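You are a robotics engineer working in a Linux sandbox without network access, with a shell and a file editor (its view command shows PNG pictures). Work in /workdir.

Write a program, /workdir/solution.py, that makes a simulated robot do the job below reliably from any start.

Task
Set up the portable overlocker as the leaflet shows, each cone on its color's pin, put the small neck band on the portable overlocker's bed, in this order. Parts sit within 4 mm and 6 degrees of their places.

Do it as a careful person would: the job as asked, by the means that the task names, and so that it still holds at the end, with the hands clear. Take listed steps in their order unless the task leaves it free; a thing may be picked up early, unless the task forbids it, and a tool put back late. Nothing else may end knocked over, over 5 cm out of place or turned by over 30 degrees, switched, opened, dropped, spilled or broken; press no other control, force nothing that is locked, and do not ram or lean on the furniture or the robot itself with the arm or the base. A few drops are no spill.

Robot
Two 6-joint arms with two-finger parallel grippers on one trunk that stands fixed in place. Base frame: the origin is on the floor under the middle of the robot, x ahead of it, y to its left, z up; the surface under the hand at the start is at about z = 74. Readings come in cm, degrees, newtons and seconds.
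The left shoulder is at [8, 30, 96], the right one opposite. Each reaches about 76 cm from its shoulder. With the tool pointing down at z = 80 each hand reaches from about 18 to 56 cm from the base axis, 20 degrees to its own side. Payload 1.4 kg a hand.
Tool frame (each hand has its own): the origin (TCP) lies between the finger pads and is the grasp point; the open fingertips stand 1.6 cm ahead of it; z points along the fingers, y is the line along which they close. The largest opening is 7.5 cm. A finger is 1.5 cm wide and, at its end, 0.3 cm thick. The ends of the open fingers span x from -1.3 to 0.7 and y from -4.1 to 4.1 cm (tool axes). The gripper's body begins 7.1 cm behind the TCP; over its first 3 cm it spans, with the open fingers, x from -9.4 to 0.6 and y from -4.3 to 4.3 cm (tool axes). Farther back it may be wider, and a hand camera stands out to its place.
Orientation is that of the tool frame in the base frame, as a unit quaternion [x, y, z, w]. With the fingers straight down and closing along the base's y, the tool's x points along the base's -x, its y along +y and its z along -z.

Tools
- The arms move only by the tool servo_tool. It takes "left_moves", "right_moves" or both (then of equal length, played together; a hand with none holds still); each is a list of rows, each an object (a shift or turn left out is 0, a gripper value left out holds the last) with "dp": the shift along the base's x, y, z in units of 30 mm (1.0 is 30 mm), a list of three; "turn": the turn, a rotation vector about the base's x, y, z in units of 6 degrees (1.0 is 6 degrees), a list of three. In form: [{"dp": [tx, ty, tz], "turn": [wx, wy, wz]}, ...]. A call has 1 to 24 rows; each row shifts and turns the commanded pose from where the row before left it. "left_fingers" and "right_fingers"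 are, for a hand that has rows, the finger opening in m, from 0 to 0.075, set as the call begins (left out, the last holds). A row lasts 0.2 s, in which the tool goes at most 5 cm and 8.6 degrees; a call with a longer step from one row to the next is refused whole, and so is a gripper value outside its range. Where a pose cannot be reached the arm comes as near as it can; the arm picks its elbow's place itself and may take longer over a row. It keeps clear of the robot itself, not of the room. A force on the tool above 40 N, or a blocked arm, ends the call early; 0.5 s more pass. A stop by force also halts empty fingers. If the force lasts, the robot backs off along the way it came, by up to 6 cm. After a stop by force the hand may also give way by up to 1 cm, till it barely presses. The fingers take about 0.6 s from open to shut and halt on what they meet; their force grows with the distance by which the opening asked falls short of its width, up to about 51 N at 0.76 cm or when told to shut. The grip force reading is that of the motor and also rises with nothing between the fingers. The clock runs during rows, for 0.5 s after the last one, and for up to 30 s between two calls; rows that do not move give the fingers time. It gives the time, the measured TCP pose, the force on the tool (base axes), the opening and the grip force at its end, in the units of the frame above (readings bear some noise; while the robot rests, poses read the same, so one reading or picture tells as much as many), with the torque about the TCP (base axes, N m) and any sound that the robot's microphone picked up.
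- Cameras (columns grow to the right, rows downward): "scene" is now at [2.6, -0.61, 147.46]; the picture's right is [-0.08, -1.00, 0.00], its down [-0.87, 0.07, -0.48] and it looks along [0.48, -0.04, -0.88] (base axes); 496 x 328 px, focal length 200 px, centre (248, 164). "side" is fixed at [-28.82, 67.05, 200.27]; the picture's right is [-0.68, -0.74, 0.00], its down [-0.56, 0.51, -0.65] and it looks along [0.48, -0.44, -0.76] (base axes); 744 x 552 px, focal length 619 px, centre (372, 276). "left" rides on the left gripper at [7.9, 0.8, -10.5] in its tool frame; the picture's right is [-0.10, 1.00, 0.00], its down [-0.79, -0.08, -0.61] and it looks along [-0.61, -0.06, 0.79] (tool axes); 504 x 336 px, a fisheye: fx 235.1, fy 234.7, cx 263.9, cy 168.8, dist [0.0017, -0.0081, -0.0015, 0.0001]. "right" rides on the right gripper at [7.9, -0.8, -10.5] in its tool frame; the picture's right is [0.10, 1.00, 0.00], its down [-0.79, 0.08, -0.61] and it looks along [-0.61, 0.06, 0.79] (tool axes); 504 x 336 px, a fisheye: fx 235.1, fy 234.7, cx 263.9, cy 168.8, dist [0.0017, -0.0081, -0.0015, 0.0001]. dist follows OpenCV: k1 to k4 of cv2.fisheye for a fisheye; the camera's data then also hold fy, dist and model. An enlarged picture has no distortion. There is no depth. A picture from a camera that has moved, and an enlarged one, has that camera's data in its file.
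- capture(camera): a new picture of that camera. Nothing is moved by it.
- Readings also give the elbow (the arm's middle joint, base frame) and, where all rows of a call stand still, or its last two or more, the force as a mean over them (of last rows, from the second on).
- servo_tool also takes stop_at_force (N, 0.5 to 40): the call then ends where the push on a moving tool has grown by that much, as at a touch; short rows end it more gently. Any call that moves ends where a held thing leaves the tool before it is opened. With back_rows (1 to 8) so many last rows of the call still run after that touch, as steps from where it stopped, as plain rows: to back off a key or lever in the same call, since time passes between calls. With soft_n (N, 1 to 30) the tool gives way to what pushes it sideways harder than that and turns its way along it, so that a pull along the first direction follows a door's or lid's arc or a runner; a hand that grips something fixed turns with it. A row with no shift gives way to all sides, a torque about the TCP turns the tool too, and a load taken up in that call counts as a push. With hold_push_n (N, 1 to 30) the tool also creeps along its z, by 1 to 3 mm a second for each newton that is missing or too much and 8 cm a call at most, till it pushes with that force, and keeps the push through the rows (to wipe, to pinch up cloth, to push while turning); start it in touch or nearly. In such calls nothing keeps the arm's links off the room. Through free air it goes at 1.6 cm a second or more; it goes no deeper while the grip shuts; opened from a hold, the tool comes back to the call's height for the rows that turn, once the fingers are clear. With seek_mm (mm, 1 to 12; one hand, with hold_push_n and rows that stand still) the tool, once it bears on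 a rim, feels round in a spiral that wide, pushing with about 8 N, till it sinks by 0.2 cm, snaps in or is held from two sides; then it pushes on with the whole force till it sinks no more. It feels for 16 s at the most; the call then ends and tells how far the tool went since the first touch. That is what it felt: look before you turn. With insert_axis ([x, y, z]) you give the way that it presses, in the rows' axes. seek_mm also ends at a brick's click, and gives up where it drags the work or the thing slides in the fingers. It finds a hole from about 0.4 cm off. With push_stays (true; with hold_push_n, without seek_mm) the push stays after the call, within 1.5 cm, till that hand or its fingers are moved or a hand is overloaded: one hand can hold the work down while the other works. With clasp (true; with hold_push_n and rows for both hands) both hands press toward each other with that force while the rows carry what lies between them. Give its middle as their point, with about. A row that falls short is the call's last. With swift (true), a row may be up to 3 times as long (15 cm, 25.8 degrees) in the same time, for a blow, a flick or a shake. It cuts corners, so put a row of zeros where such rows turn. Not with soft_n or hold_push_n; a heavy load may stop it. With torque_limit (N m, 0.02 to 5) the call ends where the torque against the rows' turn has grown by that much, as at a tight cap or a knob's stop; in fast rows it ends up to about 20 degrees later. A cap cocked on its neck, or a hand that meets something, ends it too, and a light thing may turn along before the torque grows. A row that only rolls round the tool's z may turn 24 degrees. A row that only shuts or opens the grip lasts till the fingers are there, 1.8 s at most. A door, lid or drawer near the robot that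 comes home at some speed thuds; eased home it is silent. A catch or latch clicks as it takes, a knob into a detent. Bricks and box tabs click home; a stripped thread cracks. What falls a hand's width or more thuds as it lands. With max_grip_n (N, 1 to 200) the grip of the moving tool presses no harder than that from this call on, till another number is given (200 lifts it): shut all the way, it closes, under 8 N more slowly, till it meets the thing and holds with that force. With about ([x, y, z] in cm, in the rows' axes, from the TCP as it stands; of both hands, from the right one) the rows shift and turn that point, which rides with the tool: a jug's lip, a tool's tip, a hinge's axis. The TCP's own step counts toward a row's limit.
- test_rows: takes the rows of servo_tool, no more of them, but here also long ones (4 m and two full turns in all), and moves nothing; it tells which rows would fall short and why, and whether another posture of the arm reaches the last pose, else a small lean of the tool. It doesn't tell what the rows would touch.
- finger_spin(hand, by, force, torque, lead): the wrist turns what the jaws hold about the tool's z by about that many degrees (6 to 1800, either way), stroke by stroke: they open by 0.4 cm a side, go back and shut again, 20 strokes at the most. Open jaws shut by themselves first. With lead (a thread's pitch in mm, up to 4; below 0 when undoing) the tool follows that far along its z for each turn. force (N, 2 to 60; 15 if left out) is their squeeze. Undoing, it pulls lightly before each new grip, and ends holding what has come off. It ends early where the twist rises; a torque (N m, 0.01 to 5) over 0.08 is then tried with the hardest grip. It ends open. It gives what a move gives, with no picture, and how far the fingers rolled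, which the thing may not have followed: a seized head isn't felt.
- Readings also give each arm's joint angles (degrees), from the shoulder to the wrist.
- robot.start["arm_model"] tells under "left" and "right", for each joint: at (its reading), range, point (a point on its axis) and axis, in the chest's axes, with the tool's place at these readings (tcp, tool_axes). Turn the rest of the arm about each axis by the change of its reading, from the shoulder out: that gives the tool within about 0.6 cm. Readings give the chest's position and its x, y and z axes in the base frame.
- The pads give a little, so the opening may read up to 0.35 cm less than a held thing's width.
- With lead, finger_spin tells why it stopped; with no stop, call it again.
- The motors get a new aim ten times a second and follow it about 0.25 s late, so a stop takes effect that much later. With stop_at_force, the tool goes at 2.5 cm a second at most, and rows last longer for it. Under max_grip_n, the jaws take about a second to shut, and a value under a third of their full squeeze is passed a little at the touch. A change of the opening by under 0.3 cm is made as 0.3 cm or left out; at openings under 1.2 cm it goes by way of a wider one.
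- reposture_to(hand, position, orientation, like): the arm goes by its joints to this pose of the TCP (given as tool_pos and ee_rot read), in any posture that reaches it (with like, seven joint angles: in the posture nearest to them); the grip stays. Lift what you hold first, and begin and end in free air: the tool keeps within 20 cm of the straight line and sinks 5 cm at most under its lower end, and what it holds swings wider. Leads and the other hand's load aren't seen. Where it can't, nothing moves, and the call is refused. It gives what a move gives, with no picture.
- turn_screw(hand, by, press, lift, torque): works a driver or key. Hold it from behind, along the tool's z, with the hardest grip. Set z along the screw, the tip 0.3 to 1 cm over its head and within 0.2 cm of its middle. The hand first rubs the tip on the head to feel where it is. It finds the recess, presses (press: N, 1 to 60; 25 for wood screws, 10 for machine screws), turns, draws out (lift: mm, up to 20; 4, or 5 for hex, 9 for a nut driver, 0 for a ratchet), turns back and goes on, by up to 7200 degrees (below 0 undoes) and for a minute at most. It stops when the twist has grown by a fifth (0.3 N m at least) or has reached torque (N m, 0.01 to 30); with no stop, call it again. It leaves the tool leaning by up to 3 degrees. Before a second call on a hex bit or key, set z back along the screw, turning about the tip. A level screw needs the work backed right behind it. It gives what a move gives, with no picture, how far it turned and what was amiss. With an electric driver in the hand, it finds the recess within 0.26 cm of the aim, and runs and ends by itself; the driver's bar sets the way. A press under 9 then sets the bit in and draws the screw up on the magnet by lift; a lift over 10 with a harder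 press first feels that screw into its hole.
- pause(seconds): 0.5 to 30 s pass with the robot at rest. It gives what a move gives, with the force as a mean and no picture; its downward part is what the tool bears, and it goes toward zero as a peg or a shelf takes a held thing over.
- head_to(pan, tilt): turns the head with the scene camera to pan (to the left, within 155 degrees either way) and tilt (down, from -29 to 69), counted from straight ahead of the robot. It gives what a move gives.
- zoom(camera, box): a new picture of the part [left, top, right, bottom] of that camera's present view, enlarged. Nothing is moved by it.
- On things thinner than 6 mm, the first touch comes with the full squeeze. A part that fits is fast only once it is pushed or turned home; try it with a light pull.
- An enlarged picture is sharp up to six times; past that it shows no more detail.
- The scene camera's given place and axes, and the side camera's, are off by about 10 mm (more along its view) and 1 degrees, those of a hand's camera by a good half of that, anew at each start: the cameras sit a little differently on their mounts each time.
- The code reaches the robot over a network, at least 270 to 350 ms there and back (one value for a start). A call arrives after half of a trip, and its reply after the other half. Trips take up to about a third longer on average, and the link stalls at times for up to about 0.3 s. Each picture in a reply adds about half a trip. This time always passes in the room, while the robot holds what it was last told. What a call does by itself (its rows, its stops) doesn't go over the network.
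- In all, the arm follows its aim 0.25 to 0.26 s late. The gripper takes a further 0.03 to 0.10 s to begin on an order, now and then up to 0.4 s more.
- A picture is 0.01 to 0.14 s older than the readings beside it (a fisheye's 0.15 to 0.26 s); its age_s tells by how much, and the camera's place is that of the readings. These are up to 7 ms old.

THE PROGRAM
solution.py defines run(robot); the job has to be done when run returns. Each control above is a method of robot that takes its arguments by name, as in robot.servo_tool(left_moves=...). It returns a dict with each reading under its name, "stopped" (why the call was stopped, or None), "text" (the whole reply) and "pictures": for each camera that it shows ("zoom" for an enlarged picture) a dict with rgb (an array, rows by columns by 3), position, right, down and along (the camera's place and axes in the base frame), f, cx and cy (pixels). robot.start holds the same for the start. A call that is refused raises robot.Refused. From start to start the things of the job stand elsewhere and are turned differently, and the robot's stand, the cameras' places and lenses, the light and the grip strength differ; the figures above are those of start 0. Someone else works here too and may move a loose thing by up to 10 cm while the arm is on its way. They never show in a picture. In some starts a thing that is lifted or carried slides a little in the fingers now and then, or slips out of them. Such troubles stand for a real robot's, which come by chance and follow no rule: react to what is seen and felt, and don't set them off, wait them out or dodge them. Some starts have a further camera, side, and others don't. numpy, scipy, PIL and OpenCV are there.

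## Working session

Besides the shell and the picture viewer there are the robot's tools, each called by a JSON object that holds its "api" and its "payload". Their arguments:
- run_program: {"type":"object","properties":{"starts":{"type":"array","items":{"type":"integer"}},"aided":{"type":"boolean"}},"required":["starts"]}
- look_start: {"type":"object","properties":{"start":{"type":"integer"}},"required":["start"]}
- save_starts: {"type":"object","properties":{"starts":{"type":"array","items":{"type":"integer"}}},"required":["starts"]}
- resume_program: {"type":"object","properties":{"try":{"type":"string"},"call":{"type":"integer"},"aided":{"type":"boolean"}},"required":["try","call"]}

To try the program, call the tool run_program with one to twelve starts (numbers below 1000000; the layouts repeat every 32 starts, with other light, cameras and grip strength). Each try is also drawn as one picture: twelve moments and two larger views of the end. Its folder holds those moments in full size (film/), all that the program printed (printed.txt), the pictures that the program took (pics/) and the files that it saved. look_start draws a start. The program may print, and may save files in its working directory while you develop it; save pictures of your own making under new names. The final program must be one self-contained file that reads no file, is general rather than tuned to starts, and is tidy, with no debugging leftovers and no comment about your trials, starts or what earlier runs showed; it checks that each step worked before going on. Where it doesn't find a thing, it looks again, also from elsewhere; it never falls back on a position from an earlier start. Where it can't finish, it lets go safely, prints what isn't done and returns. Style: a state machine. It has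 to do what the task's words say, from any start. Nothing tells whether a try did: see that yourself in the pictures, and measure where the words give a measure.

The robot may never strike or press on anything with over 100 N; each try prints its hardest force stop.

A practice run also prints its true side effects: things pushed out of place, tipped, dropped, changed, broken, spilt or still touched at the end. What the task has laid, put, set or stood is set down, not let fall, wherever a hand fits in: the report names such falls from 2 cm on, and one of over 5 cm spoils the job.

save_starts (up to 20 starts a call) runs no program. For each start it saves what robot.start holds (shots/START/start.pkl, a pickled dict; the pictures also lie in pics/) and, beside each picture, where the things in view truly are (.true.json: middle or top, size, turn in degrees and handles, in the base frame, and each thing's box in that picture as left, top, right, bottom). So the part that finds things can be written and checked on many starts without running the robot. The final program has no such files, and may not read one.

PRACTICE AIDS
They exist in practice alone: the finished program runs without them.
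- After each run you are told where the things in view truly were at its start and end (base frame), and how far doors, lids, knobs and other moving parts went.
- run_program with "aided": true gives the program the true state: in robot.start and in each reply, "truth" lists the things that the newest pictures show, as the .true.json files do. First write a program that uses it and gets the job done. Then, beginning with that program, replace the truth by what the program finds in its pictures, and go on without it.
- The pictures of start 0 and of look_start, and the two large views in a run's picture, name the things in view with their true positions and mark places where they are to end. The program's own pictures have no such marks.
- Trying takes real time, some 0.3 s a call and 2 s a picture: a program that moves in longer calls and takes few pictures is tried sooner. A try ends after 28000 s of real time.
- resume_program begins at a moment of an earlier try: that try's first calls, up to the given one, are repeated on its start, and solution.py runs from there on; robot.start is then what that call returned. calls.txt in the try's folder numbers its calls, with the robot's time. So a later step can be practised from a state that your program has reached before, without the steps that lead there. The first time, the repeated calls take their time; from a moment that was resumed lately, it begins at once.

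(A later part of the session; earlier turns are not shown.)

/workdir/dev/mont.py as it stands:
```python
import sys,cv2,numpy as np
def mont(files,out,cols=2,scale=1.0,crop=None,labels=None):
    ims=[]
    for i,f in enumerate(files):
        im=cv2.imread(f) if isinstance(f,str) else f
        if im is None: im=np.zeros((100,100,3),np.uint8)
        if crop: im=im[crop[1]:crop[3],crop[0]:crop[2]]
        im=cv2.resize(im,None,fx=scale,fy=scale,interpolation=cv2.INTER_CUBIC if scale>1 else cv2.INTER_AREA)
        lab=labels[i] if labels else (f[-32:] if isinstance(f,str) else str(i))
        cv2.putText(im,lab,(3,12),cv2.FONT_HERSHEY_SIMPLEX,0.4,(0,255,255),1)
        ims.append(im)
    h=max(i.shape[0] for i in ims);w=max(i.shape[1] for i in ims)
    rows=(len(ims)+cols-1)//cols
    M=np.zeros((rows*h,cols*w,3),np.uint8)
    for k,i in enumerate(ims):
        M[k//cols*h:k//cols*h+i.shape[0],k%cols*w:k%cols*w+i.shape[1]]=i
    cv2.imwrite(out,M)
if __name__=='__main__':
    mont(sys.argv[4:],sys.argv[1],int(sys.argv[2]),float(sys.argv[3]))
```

```bash
cd /workdir && dev/sm 032; dev/lg 032_start15 learn mount | awk -F'[][|]' '$2>60 && $2<230' | head -90
```

```text
## 032_start1 all done real 884s, cpu 116s, 777 calls 
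[369] !! SETBACK the cone holder is not where it was
[613] == PLAN thread tree 4.6 right w1.4 [ 49.08 -54.8 74.78] 0.2(t50 h-1) 1.8(t50 h30) via [27. -8. 88.8] 30/0 air 
## 032_start10 all done real 722s, cpu 94s, 596 calls 
[132] == PLAN trim catcher 2.1 right w0.25 [ 57.52 -39.78 74.37] 0.3(t10 h1) 0.3(t10 h-30) via [ 34.79 -49.86 74. ] 150/0 
[137] !! SETBACK the trim catcher is not where it was
## 032_start12 not done: trim catcher, cone holder, cone holder, cone holder, cone holder, blue cone, green cone, red cone, yellow cone, thread tree, neck band real 
[101] !! SETBACK no way to bring the trim catcher to its place
[108] !! SETBACK no way to bring the trim catcher to its place
[115] !! SETBACK no way to bring the trim catcher to its place
[122] !! SETBACK no way to bring the trim catcher to its place
[129] !! SETBACK no way to bring the trim catcher to its place
## 032_start14 all done real 799s, cpu 110s, 597 calls 
[378] == PLAN red cone 5.2 left w5.3 [43.39 32.7 76.21] 0.4(t20 h116) 0.3(t11 h55) via [29.55 37.64 76.98] -150/96 
## 032_start15 all done real 800s, cpu 111s, 629 calls 
[97] == PLAN trim catcher 2.1 right w0.25 [ 56.51 -28.93 74.35] 0.3(t20 h-8) 0.3(t20 h-30) via [ 34.54 -46.66 74. ] 150/0 
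[164] !! SETBACK the trim catcher does not sit in its place
[212] !! SETBACK the trim catcher does not sit in its place
## 032_start16                                                                                ^^^^^^^^^^^^^^^^ AttributeError: 'NoneType' object has no attribute 'p'
[400] == PLAN green cone 5.1 left w5.3 [58.42 33.21 77.38] 0.2(t25 h34) 0.4(t24 h-30) via [24.41 50.29 76.98] 60/96 
[655] !! SETBACK the neck band does not sit in its place
[672] !! SETBACK the neck band is not where it was
## 032_start4 all done real 864s, cpu 115s, 701 calls 
[564] == PLAN thread tree 2.5 right w1.4 [ 44.07 -57.1 74.68] 0.3(t40 h-6) 0.5(t40 h60) via [27. 4. 82.8] 60/0 air 
## 032_start5 all done real 881s, cpu 133s, 717 calls 
[341] !! SETBACK the hand met something at the cone holder
[543] == PLAN thread tree 4.3 right w1.4 [ 46.07 -55.77 74.71] 0.3(t50 h-0) 1.5(t50 h30) via [27. -8. 88.8] 30/0 air 
[555] !! SETBACK the thread tree is not where it was
[564] == PLAN thread tree 4.6 right w1.4 [ 46.06 -55.88 74.7 ] 0.3(t50 h-0) 1.5(t50 h30) via [27. -8. 88.8] 30/0 air 
[61|127|105] refit bed extension q0.86 at [10.95 -39.58 0.8 ] t0.2 y-7.0 d0.49/0.3 err [-0.05 -0.17 0.05] T 0 yaw -97.0
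[65|132|107] refit bed extension q0.81 at [11.01 -39.65 0.94] t0.2 y-7.2 d0.17/0.4 err [-0. -0.24 0.19] T 0 yaw -97.0
[68|138|109] grip 5.45 of 5.5
[70|139|111] refit bed extension q0.94 at [11. -39.69 3.66] t0.6 y-7.2 d0.06/0.4 err [-0.01 -0.26 0.21] T 0 yaw -97.0
[73|148|116] refit bed extension q0.88 at [-13.15 -17.15 5.16] t1.3 y89.8 d0.07/0.5 err [-0.06 -0.06 0.01] T 1 yaw 0.0
[75|148|118] refit bed extension q0.80 at [-12.92 -17.12 5.18] t0.7 y89.8 d0.22/2.1 err [0.04 -0.02 0.03] T 1 yaw 0.0
[80|153|121] refit bed extension q0.83 at [-12.98 -17.04 4.8 ] t0.4 y89.9 d0.06/0.2 err [0.01 -0.02 -0.05] T 1 yaw 0.0
[85|166|127] lower F3 from [0.07 0.01 1.74] h 1.37 [0.11 0.03] [-3. -2. 2.]
[89|169|130] refit bed extension q0.93 at [-12.92 -16.87 2.11] t1.6 y89.8 d0.23/1.8 err [0.09 0.01 -0.04] T 0 yaw 0.0
[97|175|136] survey M [46.26 18.86 74. ] -0.2 lost [] heaps 3
[97|175|142] == PLAN trim catcher 2.1 right w0.25 [56.51 -28.93 74.35] 0.3(t20 h-8) 0.3(t20 h-30) via [34.54 -46.66 74. ] 150/0 
[100|193|147] refit trim catcher q0.92 at [10.2 -47.84 0.86] t0.9 y173.0 d0.54/0.7 err [0.18 -0.22 0.06] T 0 yaw -7.0
[104|198|151] refit trim catcher q0.87 at [10.2 -47.97 1.01] t1.3 y173.0 d0.20/0.5 err [0.16 -0.35 0.21] T 0 yaw -7.0
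[107|204|153] grip 0.23 of 0.25
[109|206|156] refit trim catcher q0.92 at [9.96 -48.02 3.62] t1.0 y173.2 d0.12/0.5 err [0.05 -0.39 0.22] T 0 yaw -7.0
[112|214|163] refit trim catcher q0.82 at [-11.8 -65.41 3.31] t0.8 y148.9 d0.05/0.4 err [-0.01 -0.44 0.21] T 2 yaw -31.0
[112|214|163] == SET_DOWN trim catcher
[118|229|170] lower F3 from [-0.06 0.05 1.97] h 0.09 [-0.32 0.05] [0. 0. 6.]
[128|239|202] survey M [46.26 18.86 74. ] -0.2 lost [] heaps 3
[128|239|216] == PLAN trim catcher 0.5 right w0.25 [35.02 -46.41 73.8 ] 0.2(t20 h-30) 0.3(t20 h-0) final 
[131|255|225] refit trim catcher q0.90 at [-11.14 -65.73 0.07] t1.4 y150.2 d0.51/1.6 err [0.02 -0.45 0.07] T 0 yaw -30.0
[134|260|230] refit trim catcher q0.91 at [-11.3 -65.85 0.21] t1.4 y150.1 d0.24/2.4 err [-0.1 -0.5 0.21] T 0 yaw -30.0
[136|264|232] grip 0.23 of 0.25
[138|266|234] refit trim catcher q0.98 at [-11.41 -65.8 3. ] t1.4 y150.1 d0.05/0.3 err [-0.1 -0.45 0.3 ] T 1 yaw -29.0
[141|274|242] refit trim catcher q0.94 at [9.9 -29.56 4.1 ] t0.2 y179.7 d0.03/0.2 err [0.2 0.03 -0.1 ] T 1 yaw 0.0
[143|274|244] refit trim catcher q0.93 at [9.89 -29.56 4.07] t0.4 y179.7 d0.04/0.2 err [0.19 0.03 -0.13] T 1 yaw 0.0
[147|279|247] refit trim catcher q0.94 at [9.52 -29.71 3.29] t0.5 y-180.0 d0.07/0.2 err [0.14 -0. -0.11] T 1 yaw 0.0
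[151|290|254] lower F3 from [-0.02 0.09 1.56] h 0.64 [0.07 0.13] [-2. -0. 6.]
[152|292|256] lower F6 from [0.07 0.13 0.64] h 0.55 [0.06 0.16] [4. 0. 8.]
[154|296|258] lower F11 from [0.06 0.16 0.55] h 0.33 [0.15 0.17] [-4. -2. 11.]
[158|301|263] refit trim catcher q0.92 at [9.94 -29.28 1.5 ] t13.0 y-180.0 d0.29/12.4 err [0.24 -0.03 -0.25] T 14 yaw 0.0
[161|304|265] refit trim catcher q0.97 at [10.03 -29.18 1.38] t14.7 y-179.8 d0.18/1.7 err [0.33 0.01 -0.38] T 14 yaw 0.0
[164|308|267] refit trim catcher q0.98 at [9.96 -29.19 1.46] t14.4 y-179.8 d0.11/0.3 err [0.26 0.01 -0.3 ] T 14 yaw 0.0
[164|308|267] !! SETBACK the trim catcher does not sit in its place
[164|308|267] == RECOVER trim catcher
[172|313|275] survey M [46.26 18.86 74. ] -0.2 lost [] heaps 3
[172|313|278] == PLAN trim catcher 1.7 right w0.25 [56.14 -10.36 75.46] 1.2(t25 h35) 0.3(t20 h-0) final 
[175|327|283] refit trim catcher q0.97 at [9.87 -29.21 1.63] t14.1 y-179.6 d0.19/0.4 err [0.18 0. -0.13] T 14 yaw 0.0
[179|333|286] refit trim catcher q0.87 at [9.85 -29.3 1.71] t13.9 y-179.9 d0.13/0.4 err [0.15 -0.08 -0.04] T 14 yaw 0.0
[183|340|289] grip 0.23 of 0.25
[185|341|291] refit trim catcher q0.92 at [9.62 -29.54 4.27] t13.3 y179.7 d0.06/0.7 err [0.11 -0.1 0.01] T 14 yaw 0.0
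[187|344|294] refit trim catcher q0.95 at [10.17 -29.44 4.61] t0.4 y179.5 d0.02/0.1 err [0.17 -0.06 -0.09] T 1 yaw 0.0
[189|344|296] refit trim catcher q0.94 at [10.17 -29.42 4.55] t0.1 y179.6 d0.05/0.4 err [0.17 -0.03 -0.15] T 1 yaw 0.0
[194|350|301] refit trim catcher q0.92 at [9.61 -29.67 3.66] t0.2 y-180.0 d0.07/0.5 err [0.11 -0.07 -0.14] T 1 yaw 0.0
[199|362|308] lower F3 from [-0.04 0.04 1.4 ] h 0.67 [0.11 0.09] [-2. 0. 5.]
[200|364|310] lower F6 from [0.11 0.09 0.67] h 0.59 [0.08 0.16] [2. 1. 8.]
[202|368|312] lower F11 from [0.08 0.16 0.59] h 0.37 [0.14 0.18] [-1. -2. 13.]
[206|373|317] refit trim catcher q0.93 at [9.91 -29.34 1.53] t12.4 y179.7 d0.22/11.9 err [0.21 0.03 -0.22] T 14 yaw 0.0
[209|376|320] refit trim catcher q0.97 at [9.95 -29.25 1.47] t13.9 y179.8 d0.11/1.5 err [0.25 0.07 -0.29] T 14 yaw 0.0
[212|380|322] refit trim catcher q0.96 at [9.96 -29.23 1.47] t14.1 y179.9 d0.03/0.3 err [0.26 0.08 -0.29] T 14 yaw 0.0
[212|380|322] !! SETBACK the trim catcher does not sit in its place
[212|380|322] == RECOVER trim catcher
[220|385|329] survey M [46.26 18.86 74. ] -0.2 lost [] heaps 3
[220|385|331] == PLAN trim catcher 1.7 right w0.25 [56.14 -10.39 75.47] 0.9(t17 h54) 0.3(t10 h-0) final 
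[223|399|335] refit trim catcher q0.98 at [9.85 -29.22 1.59] t14.1 y-179.8 d0.16/0.3 err [0.15 0.1 -0.17] T 14 yaw 0.0
[228|405|338] refit trim catcher q0.87 at [9.85 -29.28 1.67] t13.8 y180.0 d0.10/0.4 err [0.14 0.04 -0.09] T 14 yaw 0.0
```

```bash
cd /workdir && dev/lg 032_start16 mount | tail -32; cat src/f_parts.py src/d_models.py
```

```text
[523|906|648] lower F6 from [0.12 0.13 4.36] h -0.11 [0.27 0.11] [-2. 0. 8.]
[527|910|652] refit yellow cone q0.86 at [-12.05 0.08 3.88] t0.3 y-21.0 d0.15/0.8 err [-0.02 0. 0.03] T 0 yaw 68.0
[535|916|657] survey M [43.1 12.51 74. ] -0.9 lost [] heaps 3
[535|916|662] == PLAN thread tree 1.7 right w1.45 [52.99 -44.05 74.81] 1.1(t75 h49) 0.6(t76 h49) final 
[543|938|669] refit thread tree q0.81 at [10.58 -56.43 0.99] t0.6 y-0.0 d0.25/1.2 err [0. -0.05 0.19] T 1 yaw -2.0
[546|942|671] refit thread tree q0.81 at [10.59 -56.46 0.97] t1.1 y-0.0 d0.04/0.4 err [-0. 0.03 0.17] T 1 yaw -2.0
[548|946|673] grip 1.41 of 1.45
[555|955|679] refit thread tree q0.82 at [10.46 -56.39 6.25] t1.3 y-0.2 d0.17/0.4 err [0.02 0.15 0.24] T 1 yaw -2.0
[563|971|689] learn right q0.00 n0 
[563|971|690] refit thread tree q0.85 at [-0.11 -0.28 8.54] t0.7 y-1.3 d0.22/0.7 err [-0.17 0.11 0.14] T 2 yaw -3.0
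[568|976|697] refit thread tree q0.75 at [-0.3 -0.41 8.43] t1.1 y-2.4 d0.25/1.7 err [-0.07 0.14 0.13] T 2 yaw -3.0
[573|980|702] refit thread tree q0.77 at [-0.08 -0.09 7.68] t0.5 y-1.3 d0.26/0.8 err [-0.14 0.01 -0.02] T 0 yaw -2.0
[576|990|708] lower F3 from [0.1 0.11 3.49] h -0.22 [0.33 0.48] [-1. -1. 3.]
[585|1000|715] refit thread tree q0.96 at [-0.18 0.08 3.68] t2.4 y-0.9 d0.77/1.9 err [-0.24 0.06 0.17] T 2 yaw -1.0
[595|1013|723] survey M [43.1 12.51 74. ] -0.9 lost [] heaps 3
[595|1013|723] == PLAN neck band 2.4 right w0.6 [31.95 -31.35 74.36] 0.9(t10 h96) 1.5(t10 h89) final 
[603|1030|730] refit neck band q0.99 at [-10.36 -44.2 -0.1 ] t0.0 y89.6 d0.51/1.2 err [0.16 0.29 -0.19] T None yaw None
[610|1039|734] refit neck band q0.98 at [-10.45 -44.23 -0.1 ] t0.0 y89.5 d0.09/0.1 err [0.07 0.26 -0.19] T None yaw None
[615|1055|743] grip 0.43 of 0.6
[635|1090|806] lower F3 from [0.06 -0.04 2.11] h 0.07 [0.12 -0.31] [2. 2. 8.]
[644|1100|815] refit neck band q0.31 at [-11.43 -16.86 9.82] t0.0 y83.4 d0.78/5.7 err [-0.43 0.54 -0.37] T None yaw None
[647|1103|817] refit neck band q0.32 at [-11.33 -17.69 9.73] t0.0 y77.8 d0.84/5.6 err [-0.34 -0.29 -0.46] T None yaw None
[655|1112|821] refit neck band q0.31 at [-11.35 -17.7 9.82] t0.0 y77.3 d0.09/0.5 err [-0.36 -0.3 -0.37] T None yaw None
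[655|1112|821] !! SETBACK the neck band does not sit in its place
[655|1112|821] == RECOVER neck band
[663|1118|828] survey M [43.1 12.51 74. ] -0.9 lost [] heaps 3
[663|1118|829] == PLAN neck band 2.8 left w0.6 [31.74 -5.04 83.73] 0.9(t10 h-99) 1.5(t10 h-91) final 
[672|1141|836] learn left q0.78 n63 [0.21 0.11 -0.11 -0.65 -0.01 0.45]
[672|1141|836] refit neck band q0.31 at [-10.94 -18.14 9.73] t0.0 y80.4 d0.44/1.3 err [0.06 -0.74 -0.46] T None yaw None
[672|1141|836] !! SETBACK the neck band is not where it was
[672|1141|836] == RECOVER neck band
[681|1148|842] survey M [43.1 12.51 74. ] -0.9 lost ['neck band'] heaps 3


# --------------------------------------------------------------------------- how each thing is taken

SHUT = 0.12  # fingers closer than this hold nothing


class Grasp:
    """A tool pose in a part's frame; the fingers meet it at width and come with gap to spare on each side.

    Its cost counts always, its sway only when the part is seated with it.
    """

    def __init__(self, spot, R, width, cost, gap=1.0, finger_point=(-0.1, 0, 1.1), sway=0.0):
        self.pose = Pose(spot - R @ finger_point, R)
        self.width, self.cost, self.sway = width, cost, sway
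        self.opening = min(width + 2 * gap, MAX_OPENING)

    def holds(self, opening):
        return max(self.width - 0.8, SHUT) < opening < self.width + 0.8

    def at(self, pose):
        """The same grasp as it truly came about."""
        other = copy(self)
        other.pose = pose
        return other


class Kind:
    """What all parts of one sort have in common.

    It is known by the shape that shows most of its colour; falls are the turns by which it may lie otherwise than upright.
    A part with a stand cannot stand upright without it; one that is let go with its lean falls upright.
    """

    def __init__(self, shapes, turns, grasps, lift, squeeze, showy=0, falls=(), lean=None, stand=None, soft=False):
        self.body, self.grasps, self.lift, self.squeeze = Body(shapes), grasps, lift, squeeze
        self.round, self.stand, self.soft = turns > 2, stand, soft
        self.symmetries = about(2, np.arange(turns) * 360 / turns)
        low, high = self.body.bounds()
        self.middle, self.skin = (low + high) / 2, skin_points(self.body)
        self.showy, self.colour = shapes[showy], shapes[showy].colour.replace('pale', 'white')
        self.mark = (self.showy.low + self.showy.high) / 2
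        self.rests = [self.touching(turn) for turn in (0, *falls)]
        self.leans = [self.touching(lean)] if lean else []

    def touching(self, turn):
        """The pose in which the part, turned by so much about its x, touches the level zero."""
        R = spin(turn * X)
        return Pose(-min(self.skin @ R[2]) * Z, R)

    def settled(self, pose):
        """How the part lies after it is let go on the table in this pose."""
        return upright(pose(self.middle) * (X + Y) + min(pose(self.skin)[:, 2]) * Z) if 10 < pose.tilt < 60 else pose

    def turnings(self, rest, step):
        """The distinct orientations of a rest, in steps about the vertical."""
        period = 360 if 1 < rest.tilt < 179 else step if self.round else 180
        return about(2, np.arange(0, period, step)) @ rest.R


def skin_points(body):
    """Points spread over the body's edges and sides."""
    eyes = 500 * np.array([X, Y, X + Y, X - Y, Z + 0.01 * X])
    points = np.vstack([s.outline(eye)[:, :3] for s in body.shapes if s.weight for eye in eyes])
    chosen, room = [], np.full(len(points), np.inf)
    while room.max() > 1.1:
        chosen.append(points[room.argmax()])
        room = np.minimum(room, np.linalg.norm(points - chosen[-1], axis=1))
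    return np.array(chosen)


def lean_cost(tilt, best):
    return ((tilt - best) / 60) ** 2


def holder_kind():
    grasps = [Grasp(1.75 * Z, aimed(0, tilt), 3.3, lean_cost(tilt, 15), 0.9) for tilt in range(-90, 91, 10)]
    return Kind(holder_shapes(), 36, grasps, 3.0, 15, 1, falls=(110.6, 180), lean=38)


def cone_kind(colour):
    grasps = [Grasp(height * Z, aimed(0, tilt), width, lean_cost(tilt, 25) + cost, 0.9)
              for height, width, cost in ((7.6, 4.5, 0), (5.2, 4.95, 0.5)) for tilt in range(-80, 91, 10)]
    grasps += [Grasp(height * Z, aimed(0, sign * tilt), width, 1.5 + tilt / 100, 0.9)
               for height, width in ((5.2, 4.95), (3.4, 5.3)) for tilt in range(100, 151, 10) for sign in (1, -1)]
    return Kind(cone_shapes(colour), 36, grasps, 3.0, 20, falls=(95.5,))


def extension_kind():
    grasps = [Grasp((x, 0, 6.2), aimed(0, tilt), 5.5, lean_cost(tilt, 10) + abs(x) / 2, 0.9,
                    (0.6 if tilt >= 0 else -0.45, 0, FINGER_TIP))
              for x in (0, -2) for tilt in range(-40, 51, 10)]
    return Kind(extension_shapes(), 2, grasps, 3.0, 45)


def catcher_kind():
    grasps = [Grasp((x, y, 2.8), aimed(0, tilt), 0.25, lean_cost(tilt, 15) + abs(x) / 6, 0.7)
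              for x in (0, -1.5, -3) for y in (-2.12, 2.12) for tilt in range(-40, 61, 10)]
    grasps += [Grasp((x, y, 2.9), aimed(90, tilt), 0.25, lean_cost(tilt, 15) + 0.8 + abs(y) / 2, 0.7)
               for x in (-5.37, 5.37) for y in (0, -0.5) for tilt in range(-40, 51, 5)]
    return Kind(catcher_shapes(), 2, grasps, 3.0, 30)


def tree_kind():
    grasps = [Grasp((x, 0, 27.9), aimed(0, tilt), 1.4, lean_cost(tilt, 30) + abs(x) / 3, 1.1, (-0.3, 0, 0.8), 4.0)
              for x in (0, -2.6) for tilt in range(-40, 81, 10)]
    grasps += [Grasp(height * Z, aimed(yaw, tilt), width, lean_cost(tilt, 70) + cost, 1.0, (-0.4, 0, depth))
               for height, width, depth, cost in ((15.0, 1.45, 0.3, 0), (11.0, 0.9, 0.7, 0.5))
               for yaw in range(0, 180, 10) for tilt in (55, 62, 69, 76, 83, 90)]
    return Kind(tree_shapes(), 2, grasps, 5.5, 45, 5, stand=block_shapes())


def band_kind():
    grasps = [Grasp(0.5 * Z, aimed(0, tilt), 0.6, lean_cost(tilt, 0), 3.4, (0.6 if tilt >= 0 else -0.45, 0, FINGER_TIP))
              for tilt in range(-30, 41, 10)]
    return Kind(band_shapes(), 2, grasps, 6.0, 45, soft=True)


# --------------------------------------------------------------------------- the things of the job

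# The overlocker's frame lies on the table under the tree's socket, with x along the row of pins.
PINS = {'blue': 12.2, 'green': 5.2, 'red': -5.2, 'yellow': -12.2}
PLATE_TOP, PIN_TOP, SOCKET_TOP, BASE_TOP, BED_TOP = 3.5, 11.0, 6.7, 2.2, 9.5
MACHINE_MIDDLE, TRAY = np.array([0, -12, 5.0]), (9.66, -29.7)


def machine_shapes():
    shapes = [
        Box((-16.07, 15.8), (-4.65, 3.88), (0, PLATE_TOP), 0.27, 'white'),
        Box((-16.08, 16.0), (-26.95, -4.78), (0.5, 2.36), 0.4, 'teal', 0.7, foot=0.5),
        Box((-10.23, 0.97), (-26.45, -7.23), (BASE_TOP, BED_TOP), 0.27, 'white', crease=0.3),
        Hull([(x, y, z) for x in (1, 15.8) for y, z in ((-16, 2), (-5, 2), (-5, 8), (-5.8, 10), (-8, 10.9), (-16, 10.9))]),
        Box((1.1, 15.86), (-26.65, -15.8), (BASE_TOP, BED_TOP), 0.3, 'white', 0.5, foot=0),
        Hull([(x, y, z) for x in (0.98, 16) for y, z in ((-26.8, 8.9), (-26.8, 9.6), (-26, 11.2), (-24, 12.6), (-15.7, 12.6), (-15.7, 8.9))]),
        Box((4.1, 16.1), (-23.0, -15.8), (7, 25.6), 1.7, 'white', 0.3, foot=0),
        Box((-3.72, 4.14), (-22.96, -16.05), (16.7, 25.54), 0.6, 'teal', foot=1),
        Box((-2.6, 0.3), (-23.4, -17.8), (BED_TOP, 10.6), weight=0),
        Box((-1.8, 0.3), (-21.3, -17.8), (BED_TOP, 16.7), weight=0),
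        Box((5, 15), (-24.6, -23), (20.5, 23.5), weight=0),
        Box((16, 17.9), (-23, -16), (9, 16), weight=0),
        Lathe(*TRAY, [(0.53, 0.8), (0.53, 2.15), (0.43, 2.25)], 'teal', foot=0.5, core=(5.44, 2.2)),
        Patch(*TRAY, 2.26, 0.26, 'lit', 0.4, (5.44, 2.2), mouth=True),
        Wire([(-9.9, -26.5, 2.35), (0.7, -26.5, 2.35)], unit(Z + 0.6 * Y), 'teal'),
        Wire([(1.4, -26.7, 2.35), (15.5, -26.7, 2.35)], unit(Z + 0.6 * Y), 'teal'),
        Box((-1.09, 1.09), (-1.09, 1.09), (PLATE_TOP, SOCKET_TOP), 0, 'grey', crease=0.5, step=0.2, foot=1),
        Patch(0, 0, SOCKET_TOP, 0.05, 'dark', core=(0.5, 0.5))]
    for colour, x in PINS.items():
        shapes += [Patch(x, 0, PLATE_TOP, 3.28, colour, step=0.3),
                   Lathe(x, 0, [(0.29, PLATE_TOP), (0.29, PIN_TOP - 0.2), (0.15, PIN_TOP)], colour, foot=0, step=0.3)]
    return shapes + [Lathe(-13.15, y, [(0.3, BASE_TOP), (0.3, 3.6)], 'metal', 0.5, foot=0) for y in (-23, -11)]


def cone_shapes(colour):
    return [Lathe(0, 0, [(2.75, 1.05), (2.84, 1.55), (2.05, 9.8), (1.67, 10.39)], colour, foot=0.5),
            Lathe(0, 0, [(1.29, 10.39), (1.15, 11.3)], 'white', 0.6),
            Lathe(0, 0, [(2.33, 0), (2.3, 1.05)], 'white', 0.3),
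            Patch(0, 0, 11.3, 0.84, 'dark', 0.6), Patch(0, 0, -0.01, 1.97, 'lit', facing=-1, mouth=True)]


def holder_shapes():
    return [Lathe(0, 0, [(2.39, 0), (2.39, 0.4)], 'grey', crease=0.7, foot=0.7),
            Lathe(0, 0, [(1.74, 0.4), (1.52, 3.0), (1.2, 3.4)], 'grey', crease=0.5, foot=0),
            Patch(0, 0, 3.4, 0.36, 'dark'), Patch(0, 0, 0.41, 1.75, 'lit', 0.6, mouth=True)]


def extension_shapes():
    return [Box((-9.6, 9.6), (-2.75, 2.75), (0, 7.3), 0.35, 'white', crease=0.3)]


def catcher_shapes():
    core = (4.92, 1.67)
    shell = Lathe(0, 0, [(0.28, 0), (0.49, 0.09), (0.58, 0.3), (0.58, 4)], 'grey', core=core)
    shell.solid = False
    return [shell, Patch(0, 0, 4.01, 0.32, 'lit', 0.7, core, mouth=True), Patch(0, 0, 4.01, 0.56, 'lit', 0.5, core),
            Box((-5.1, 5.1), (-1.85, 1.85), (0, 0.25), weight=0),
            *(Box((-5.2, 5.2), (2.0 * s, 2.25 * s), (0.4, 4), weight=0) for s in (1, -1)),
            *(Box((5.25 * s, 5.5 * s), (-1.95, 1.95), (0.4, 4), weight=0) for s in (1, -1))]


def tree_shapes():
    return [Lathe(0, 0, [(0.01, 0), (0.1, 0.3)], 'metal', step=0.15, core=(0.38, 0.38)),
            Box((-0.49, 0.49), (-0.49, 0.49), (0.3, 3.4), 0.05, 'metal', foot=0, step=0.15),
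            Lathe(0, 0, [(0.45, 3.4), (0.45, 13.9)], 'metal', 0.5, foot=0),
            Lathe(0, 0, [(0.74, 13.9), (0.74, 16.1)], 'grey'),
            Lathe(0, 0, [(0.3, 16.1), (0.3, 27.4)], 'metal', 0.3, foot=0),
            Box((-13.2, 13.2), (-0.7, 0.7), (27.4, 28.4), 0.25, 'pale', foot=1),
            Box((-12.7, 12.7), (-0.1, 0.1), (26.4, 27.4), weight=0)]


def block_shapes():
    """The block that the tree stands in at first, in the tree's frame."""
    return [Box((-2, 2), (-2, 2), (0, 3.2), weight=0)]


def band_shapes():
    return [Box((-8.2, 8.2), (-3.45, 3.45), (0, 0.22), 0, 'grey', foot=1)]
```

```bash
cd /workdir && dev/lg 032_start15 mount | awk -F'[][|]' '$2>228 && $2<290' | head -40; ls runs/032_start15/*.jpg | awk -F'/o' '{n=substr($2,1,4)+0; if(n>140&&n<275)print $2}' | tr '\n' ' '
```

```text
[230|409|340] grip 0.23 of 0.25
[232|411|342] refit trim catcher q0.99 at [9.76 -29.27 4.51] t13.4 y179.8 d0.16/0.5 err [0.05 -0.13 0.06] T 14 yaw 0.0
[234|414|345] learn right q0.50 n87 [0.1 0.06 0.06 0.01 -0.03 -0.02]
[234|414|345] refit trim catcher q0.98 at [9.88 -29.6 4.46] t1.0 y180.0 d0.03/0.4 err [0.15 -0.02 -0.04] T 1 yaw 0.0
[235|414|346] learn right q0.48 n83 [0.01 0. -0. -0.02 -0.02 -0.01]
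[236|414|346] refit trim catcher q0.98 at [9.92 -29.53 4.35] t0.9 y-179.7 d0.14/0.5 err [0.2 -0.05 -0.15] T 1 yaw 0.0
[240|420|349] learn right q0.46 n73 [-0.05 0.03 -0.05 -0.01 -0.03 0. ]
[241|420|350] refit trim catcher q0.96 at [9.5 -29.69 3.35] t0.1 y180.0 d0.13/0.2 err [0.2 0. -0.15] T 0 yaw 0.0
[245|431|357] lower F3 from [0. 0.15 1.27] h 0.67 [-0.11 0.09] [5. 2. 5.]
[246|433|358] lower F6 from [-0.11 0.09 0.67] h 0.58 [-0.12 0.1 ] [6. 2. 10.]
[249|439|363] lower F11 from [-0.12 0.1 0.58] h 0.22 [0.14 0.1 ] [0. 0. 13.]
[253|444|366] refit trim catcher q0.94 at [9.56 -29.63 1.5 ] t5.1 y179.8 d0.25/5.6 err [0.14 -0.02 -0.21] T 5 yaw 0.0
[256|447|369] refit trim catcher q0.98 at [9.74 -29.62 1.26] t5.1 y-179.9 d0.30/0.7 err [0.31 -0.03 -0.45] T 5 yaw 0.0
[264|453|376] survey M [46.26 18.86 74. ] -0.2 lost [] heaps 3
[264|453|377] == PLAN holder 0.5 left w3.3 [38.23 29.5 74.47] 0.2(t20 h0) 0.3(t20 h-10) final 
[267|465|381] refit holder q0.98 at [-8.24 10.52 0.81] t0.4 y-0.0 d0.39/0.4 err [-0.04 0.03 0.01] T 0 yaw 90.0
[269|468|382] refit holder q0.93 at [-8.25 10.51 0.8 ] t0.2 y0.0 d0.02/0.2 err [-0.05 0.02 0. ] T 0 yaw 90.0
[272|474|384] grip 3.28 of 3.3
[274|476|387] refit holder q0.87 at [-8.17 10.47 3.66] t0.1 y-0.1 d0.04/0.3 err [-0.07 0.06 0.06] T 0 yaw 90.0
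[279|485|393] learn left q0.96 n226 [-0.28 0.22 -0.15 0.05 0.07 0.05]
[279|485|394] refit holder q0.94 at [11.95 0.14 13. ] t0.2 y-10.4 d0.05/0.3 err [-0.05 0.04 0. ] T 0 yaw 80.0
[282|488|396] refit holder q0.92 at [11.81 0.05 11.75] t0.9 y-10.5 d0.10/0.1 err [-0.06 0.05 -0.05] T 1 yaw 80.0
[284|494|400] lower F3 from [0.07 -0.01 7.79] h 3.66 [-0.01 0.04] [9. -3. -1.]
[286|500|404] lower F6 from [-0.01 0.04 3.66] h -0.29 [-0.01 0.01] [1. -0. 7.]
0141_catcher0.jpg 0143_catcher0.jpg 0143_catcher1.jpg 0147_catcher0.jpg 0147_catcher1.jpg 0158_catcher0.jpg 0158_catcher1.jpg 0161_catcher0.jpg 0161_catcher1.jpg 0164_catcher0.jpg 0164_catcher1.jpg 0172_survey.jpg 0175_catcher0.jpg 0179_catcher0.jpg 0185_catcher0.jpg 0187_catcher0.jpg 0189_catcher0.jpg 0189_catcher1.jpg 0194_catcher0.jpg 0194_catcher1.jpg 0206_catcher0.jpg 0206_catcher1.jpg 0209_catcher0.jpg 0209_catcher1.jpg 0212_catcher0.jpg 0212_catcher1.jpg 0220_survey.jpg 0223_catcher0.jpg 0228_catcher0.jpg 0232_catcher0.jpg 0234_catcher0.jpg 0236_catcher0.jpg 0236_catcher1.jpg 0241_catcher0.jpg 0241_catcher1.jpg 0253_catcher0.jpg 0253_catcher1.jpg 0256_catcher0.jpg 0256_catcher1.jpg 0264_survey.jpg 0267_holder0.jpg 0269_holder0.jpg 0274_holder0.jpg 
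```

View /workdir/runs/032_start15/film.png

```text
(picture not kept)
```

```bash
cd /workdir; cat > dev/catch.py <<'E'
import sys,re,glob
import numpy as np
num=r'-?\d+\.?\d*'
for pat in sys.argv[1:]:
  for d in sorted(glob.glob(f'/workdir/runs/{pat}*/')):
    L=open(d+'log.txt').read().split('\n'); on=False; err=None; out=[]; pl=''
    for l in L:
        if '== PLAN trim' in l: pl=re.findall(r'\d\.\d\((t.*?)\)',l)
        if '== SEAT trim' in l: on=True; out.append('\n   '+str(pl[-1]))
        elif '== ' in l and 'CHECK' not in l: on=False
        if on and 'refit trim' in l and 'err' in l:
            err=np.array(re.findall(num,l.split('err')[1].split(']')[0]),float); T=l.split('true tilt')[1].split()[0]
            if out and out[-1].startswith('h'): out.append('T'+T)
        if on and 'lower' in l:
            v=np.array(re.findall(num,l.split('lower F')[1]),float)
            if v[0]==3: out.append(f'\n      est({v[1]:.2f},{v[2]:.2f}) err({err[0]:.2f},{err[1]:.2f}) true({v[5]-err[0]:+.2f},{v[6]-err[1]:+.2f})')
            out.append(f'h{v[4]:.2f}')
    print(d.split('/')[-2],' '.join(out))
E
python dev/catch.py 030 032
```

```text
030_start1 
   t30 h90 
      est(-0.07,0.10) err(-0.04,0.07) true(+0.05,+0.00) h-0.02 T0
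030_start10 
   t20 h0 
      est(0.12,-0.00) err(0.11,-0.04) true(+0.12,+0.02) h-0.15 T0
030_start11 
   t20 h-1 
      est(-0.20,-0.08) err(0.18,-0.05) true(-0.26,-0.04) h0.86 T1 
      est(-0.03,-0.08) err(0.17,-0.02) true(-0.01,-0.01) h-0.27 T0
030_start13 
   t35 h89 
      est(-0.02,-0.07) err(0.07,-0.01) true(+0.00,-0.07) h-0.04 T0
030_start2 
   t35 h90 
      est(-0.08,-0.00) err(-0.02,0.07) true(+0.05,-0.02) h-0.04 T0
030_start3 
   t10 h0 
      est(-0.06,0.01) err(-0.08,-0.05) true(-0.01,+0.11) h0.64 T2 
      est(0.05,0.03) err(-0.06,-0.06) true(+0.20,+0.07) h0.65 T1 
      est(0.25,0.02) err(-0.06,-0.00) true(+0.34,+0.10) h0.83 T0 
      est(-0.17,-0.03) err(-0.07,0.02) true(+0.02,-0.09) h-0.26 T0
030_start4 
   t30 h89 
      est(-0.03,-0.04) err(-0.05,0.14) true(+0.04,-0.15) h0.00 T0
030_start5 
   t35 h90 
      est(-0.12,0.04) err(-0.05,0.09) true(-0.39,+0.01) h0.56 T0 
      est(0.12,-0.06) err(-0.02,0.08) true(+0.12,-0.09) h-0.02 T0
030_start6 
   t50 h-1 
      est(0.01,0.07) err(0.14,-0.10) true(+0.11,+0.25) h0.72 T3 
      est(0.02,-0.07) err(0.10,-0.09) true(+0.82,+0.29) h0.88 T2 
      est(0.07,0.12) err(0.14,-0.08) true(+0.06,+0.21) h0.62 T3 
      est(-0.27,-0.16) err(0.11,-0.04) true(+0.15,-0.06) h-0.10 T0
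030_start7 
   t35 h90 
      est(0.16,0.08) err(-0.02,0.12) true(+0.19,-0.04) h0.97 T0 
      est(0.07,-0.06) err(0.01,0.08) true(+0.21,+0.00) h0.86 T0 
      est(0.21,0.19) err(-0.02,0.08) true(+0.12,+0.14) h0.91 T0 
      est(-0.03,-0.16) err(-0.01,0.06) true(-0.01,-0.21) h0.98 T0 
      est(-0.06,-0.23) err(0.04,0.05) true(-0.10,-0.13) h0.03 T0
030_start8 
   t50 h0 
      est(0.01,0.05) err(0.00,0.04) true(+0.11,-0.04) h0.00 T0
030_start9 
   t35 h90 
      est(-0.09,0.16) err(-0.02,0.08) true(+0.14,+0.33) h0.93 T1 
      est(0.01,-0.02) err(0.00,-0.07) true(+0.45,+0.16) h0.58 T0 
      est(0.10,0.22) err(0.01,0.11) true(+0.25,+0.35) h0.92 T1 
      est(-0.13,-0.29) err(0.06,0.01) true(-0.10,-0.18) h0.87 T1 
      est(-0.12,0.07) err(-0.01,0.02) true(-0.05,+0.06) h-0.00 T0
032_start1 
   t30 h90 
      est(-0.04,0.05) err(0.01,0.06) true(-0.13,-0.01) h0.03 T0
032_start10 
   t20 h0 
      est(0.14,0.04) err(0.15,0.03) true(-0.04,-0.05) h-0.21 T0
032_start12 
032_start14 
   t35 h89 
      est(-0.03,0.06) err(-0.05,0.08) true(+0.06,+0.07) h0.09 T0
032_start15 
   t20 h-0 
      est(-0.02,0.09) err(0.14,-0.00) true(-0.07,+0.13) h0.64 h0.55 h0.33 T14 
   t20 h-0 
      est(-0.04,0.04) err(0.11,-0.07) true(+0.00,+0.16) h0.67 h0.59 h0.37 T14 
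   t10 h-0 
      est(0.00,0.15) err(0.20,0.00) true(-0.31,+0.09) h0.67 h0.58 h0.22 T5
032_start16 
   t35 h89 
      est(0.08,0.14) err(0.04,0.13) true(-0.01,+0.19) h0.91 T1 
      est(0.04,-0.19) err(0.06,0.13) true(+0.00,-0.22) h-0.05 T0
032_start4 
   t50 h-1 
      est(0.04,0.00) err(0.04,-0.01) true(+0.21,-0.10) h-0.23 T0
032_start5 
   t35 h90 
      est(0.06,0.02) err(-0.04,0.10) true(+0.09,-0.11) h0.96 T0 
      est(-0.10,-0.09) err(-0.09,0.13) true(+0.22,-0.22) h0.01 T0
```

```bash
cd /workdir && ls runs/032_start16/ | grep -E "o06[4-8]" | tr '\n' ' '; python dev/mont.py tmp/m.jpg 3 0.5 runs/032_start16/o0644_band0.jpg runs/032_start16/o0644_band1.jpg runs/032_start16/o0647_band0.jpg runs/032_start16/o0655_band0.jpg runs/032_start16/o0672_band0.jpg $(ls runs/032_start5/o*_band0.jpg | tail -1); for d in runs/030_* runs/032_*; do grep -h -A3 "CHECK neck" $d/log.txt | grep refit | sed 's/true.*//; s/  */ /g' | cut -c1-120; done
```

```text
o0644_band0.jpg o0644_band1.jpg o0647_band0.jpg o0647_band1.jpg o0655_band0.jpg o0655_band1.jpg o0663_survey.jpg o0672_band0.jpg o0681_survey.jpg [553|981|771] refit neck band q0.74 at [-12.03 -16.92 9.86] t3.3 y-91.9 d1.15/3.2 err [-0.02 -0.32 0.27] 
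[490|884|647] refit neck band q0.46 at [-10.78 -16.61 9.57] t2.4 y-79.9 d0.44/11.3 err [ 0.12 -0.12 -0.32] 
[450|819|619] refit neck band q0.58 at [-10.43 -17.39 9.7 ] t2.5 y-85.8 d0.54/5.3 err [-0.13 -0.19 -0.19] 
[560|1034|753] refit neck band q0.42 at [-10.22 -16.54 9.47] t1.3 y-90.6 d0.58/0.8 err [-0.22 -0.04 -0.42] 
[485|872|626] refit neck band q0.32 at [ -9.37 -16.34 9.56] t2.2 y90.3 d1.42/2.3 err [-0.27 1.06 -0.53] 
[513|922|673] refit neck band q0.63 at [-10.96 -16.69 9.72] t3.5 y-93.4 d0.30/4.9 err [-0.37 0.1 -0.17] 
[452|822|572] refit neck band q0.27 at [ -9.63 -16.86 9.61] t1.5 y97.3 d0.92/7.6 err [-0.53 0.04 -0.28] 
[455|826|575] refit neck band q0.50 at [ -9.21 -16.73 9.51] t3.6 y101.0 d0.45/5.8 err [-0.1 0.16 -0.38] 
[458|829|578] refit neck band q0.76 at [ -9.07 -16.72 9.44] t3.5 y102.3 d0.15/1.4 err [ 0.03 0.18 -0.45] 
[510|925|716] refit neck band q0.19 at [-10.89 -16.95 9.62] t0.1 y89.9 d0.00/0.0 err [-0.29 0.05 -0.67] 
[514|936|721] refit neck band q0.34 at [-10.18 -16.52 9.59] t0.8 y79.0 d0.83/11.0 err [ 0.42 0.48 -0.7 ] 
[753|1220|870] refit neck band q0.24 at [-10.95 -17.04 9.48] t0.0 y-90.2 d0.00/0.0 err [-0.75 -0.24 -0.41] 
[761|1228|875] refit neck band q0.30 at [-10.57 -17.05 9.62] t0.0 y-86.9 d0.41/3.2 err [-0.37 -0.25 -0.27] 
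[769|1236|879] refit neck band q0.40 at [-10.45 -17.07 9.99] t0.0 y-84.9 d0.38/2.1 err [-0.25 -0.27 0.1 ] 
[580|955|711] refit neck band q0.29 at [-10.64 -16.88 9.4 ] t0.0 y-86.4 d0.38/3.2 err [ 0.16 -0.08 -0.79] 
[588|963|717] refit neck band q0.33 at [-12.13 -17. 9.39] t0.0 y-87.4 d1.50/1.0 err [-1.33 -0.2 -0.8 ] 
[589|1014|793] refit neck band q0.52 at [-12.08 -17.06 9.75] t0.0 y-90.6 d1.09/0.4 err [-0.78 0.04 -0.54] 
[621|1051|795] refit neck band q0.44 at [ -9.99 -17.05 9.41] t0.0 y86.3 d0.70/3.5 err [-0.39 0.35 -0.48] 
[644|1100|815] refit neck band q0.31 at [-11.43 -16.86 9.82] t0.0 y83.4 d0.78/5.7 err [-0.43 0.54 -0.37] 
[647|1103|817] refit neck band q0.32 at [-11.33 -17.69 9.73] t0.0 y77.8 d0.84/5.6 err [-0.34 -0.29 -0.46] 
[655|1112|821] refit neck band q0.31 at [-11.35 -17.7 9.82] t0.0 y77.3 d0.09/0.5 err [-0.36 -0.3 -0.37] 
[693|1117|859] refit neck band q0.34 at [-11.15 -16.97 9.72] t0.0 y-92.2 d0.23/1.0 err [ 0.15 -0.37 -0.37] 
[693|1126|867] refit neck band q0.30 at [-12.19 -16.28 9.68] t0.0 y-90.5 d1.36/1.0 err [ 0.41 -0.08 -0.41] 
[701|1134|871] refit neck band q0.32 at [-12.2 -16.15 9.56] t0.0 y-89.5 d0.18/1.1 err [ 0.4 0.05 -0.53] 
[709|1141|875] refit neck band q0.39 at [-12.55 -16.33 10.21] t0.0 y-97.4 d0.77/8.0 err [ 0.05 -0.13 0.12] 
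```

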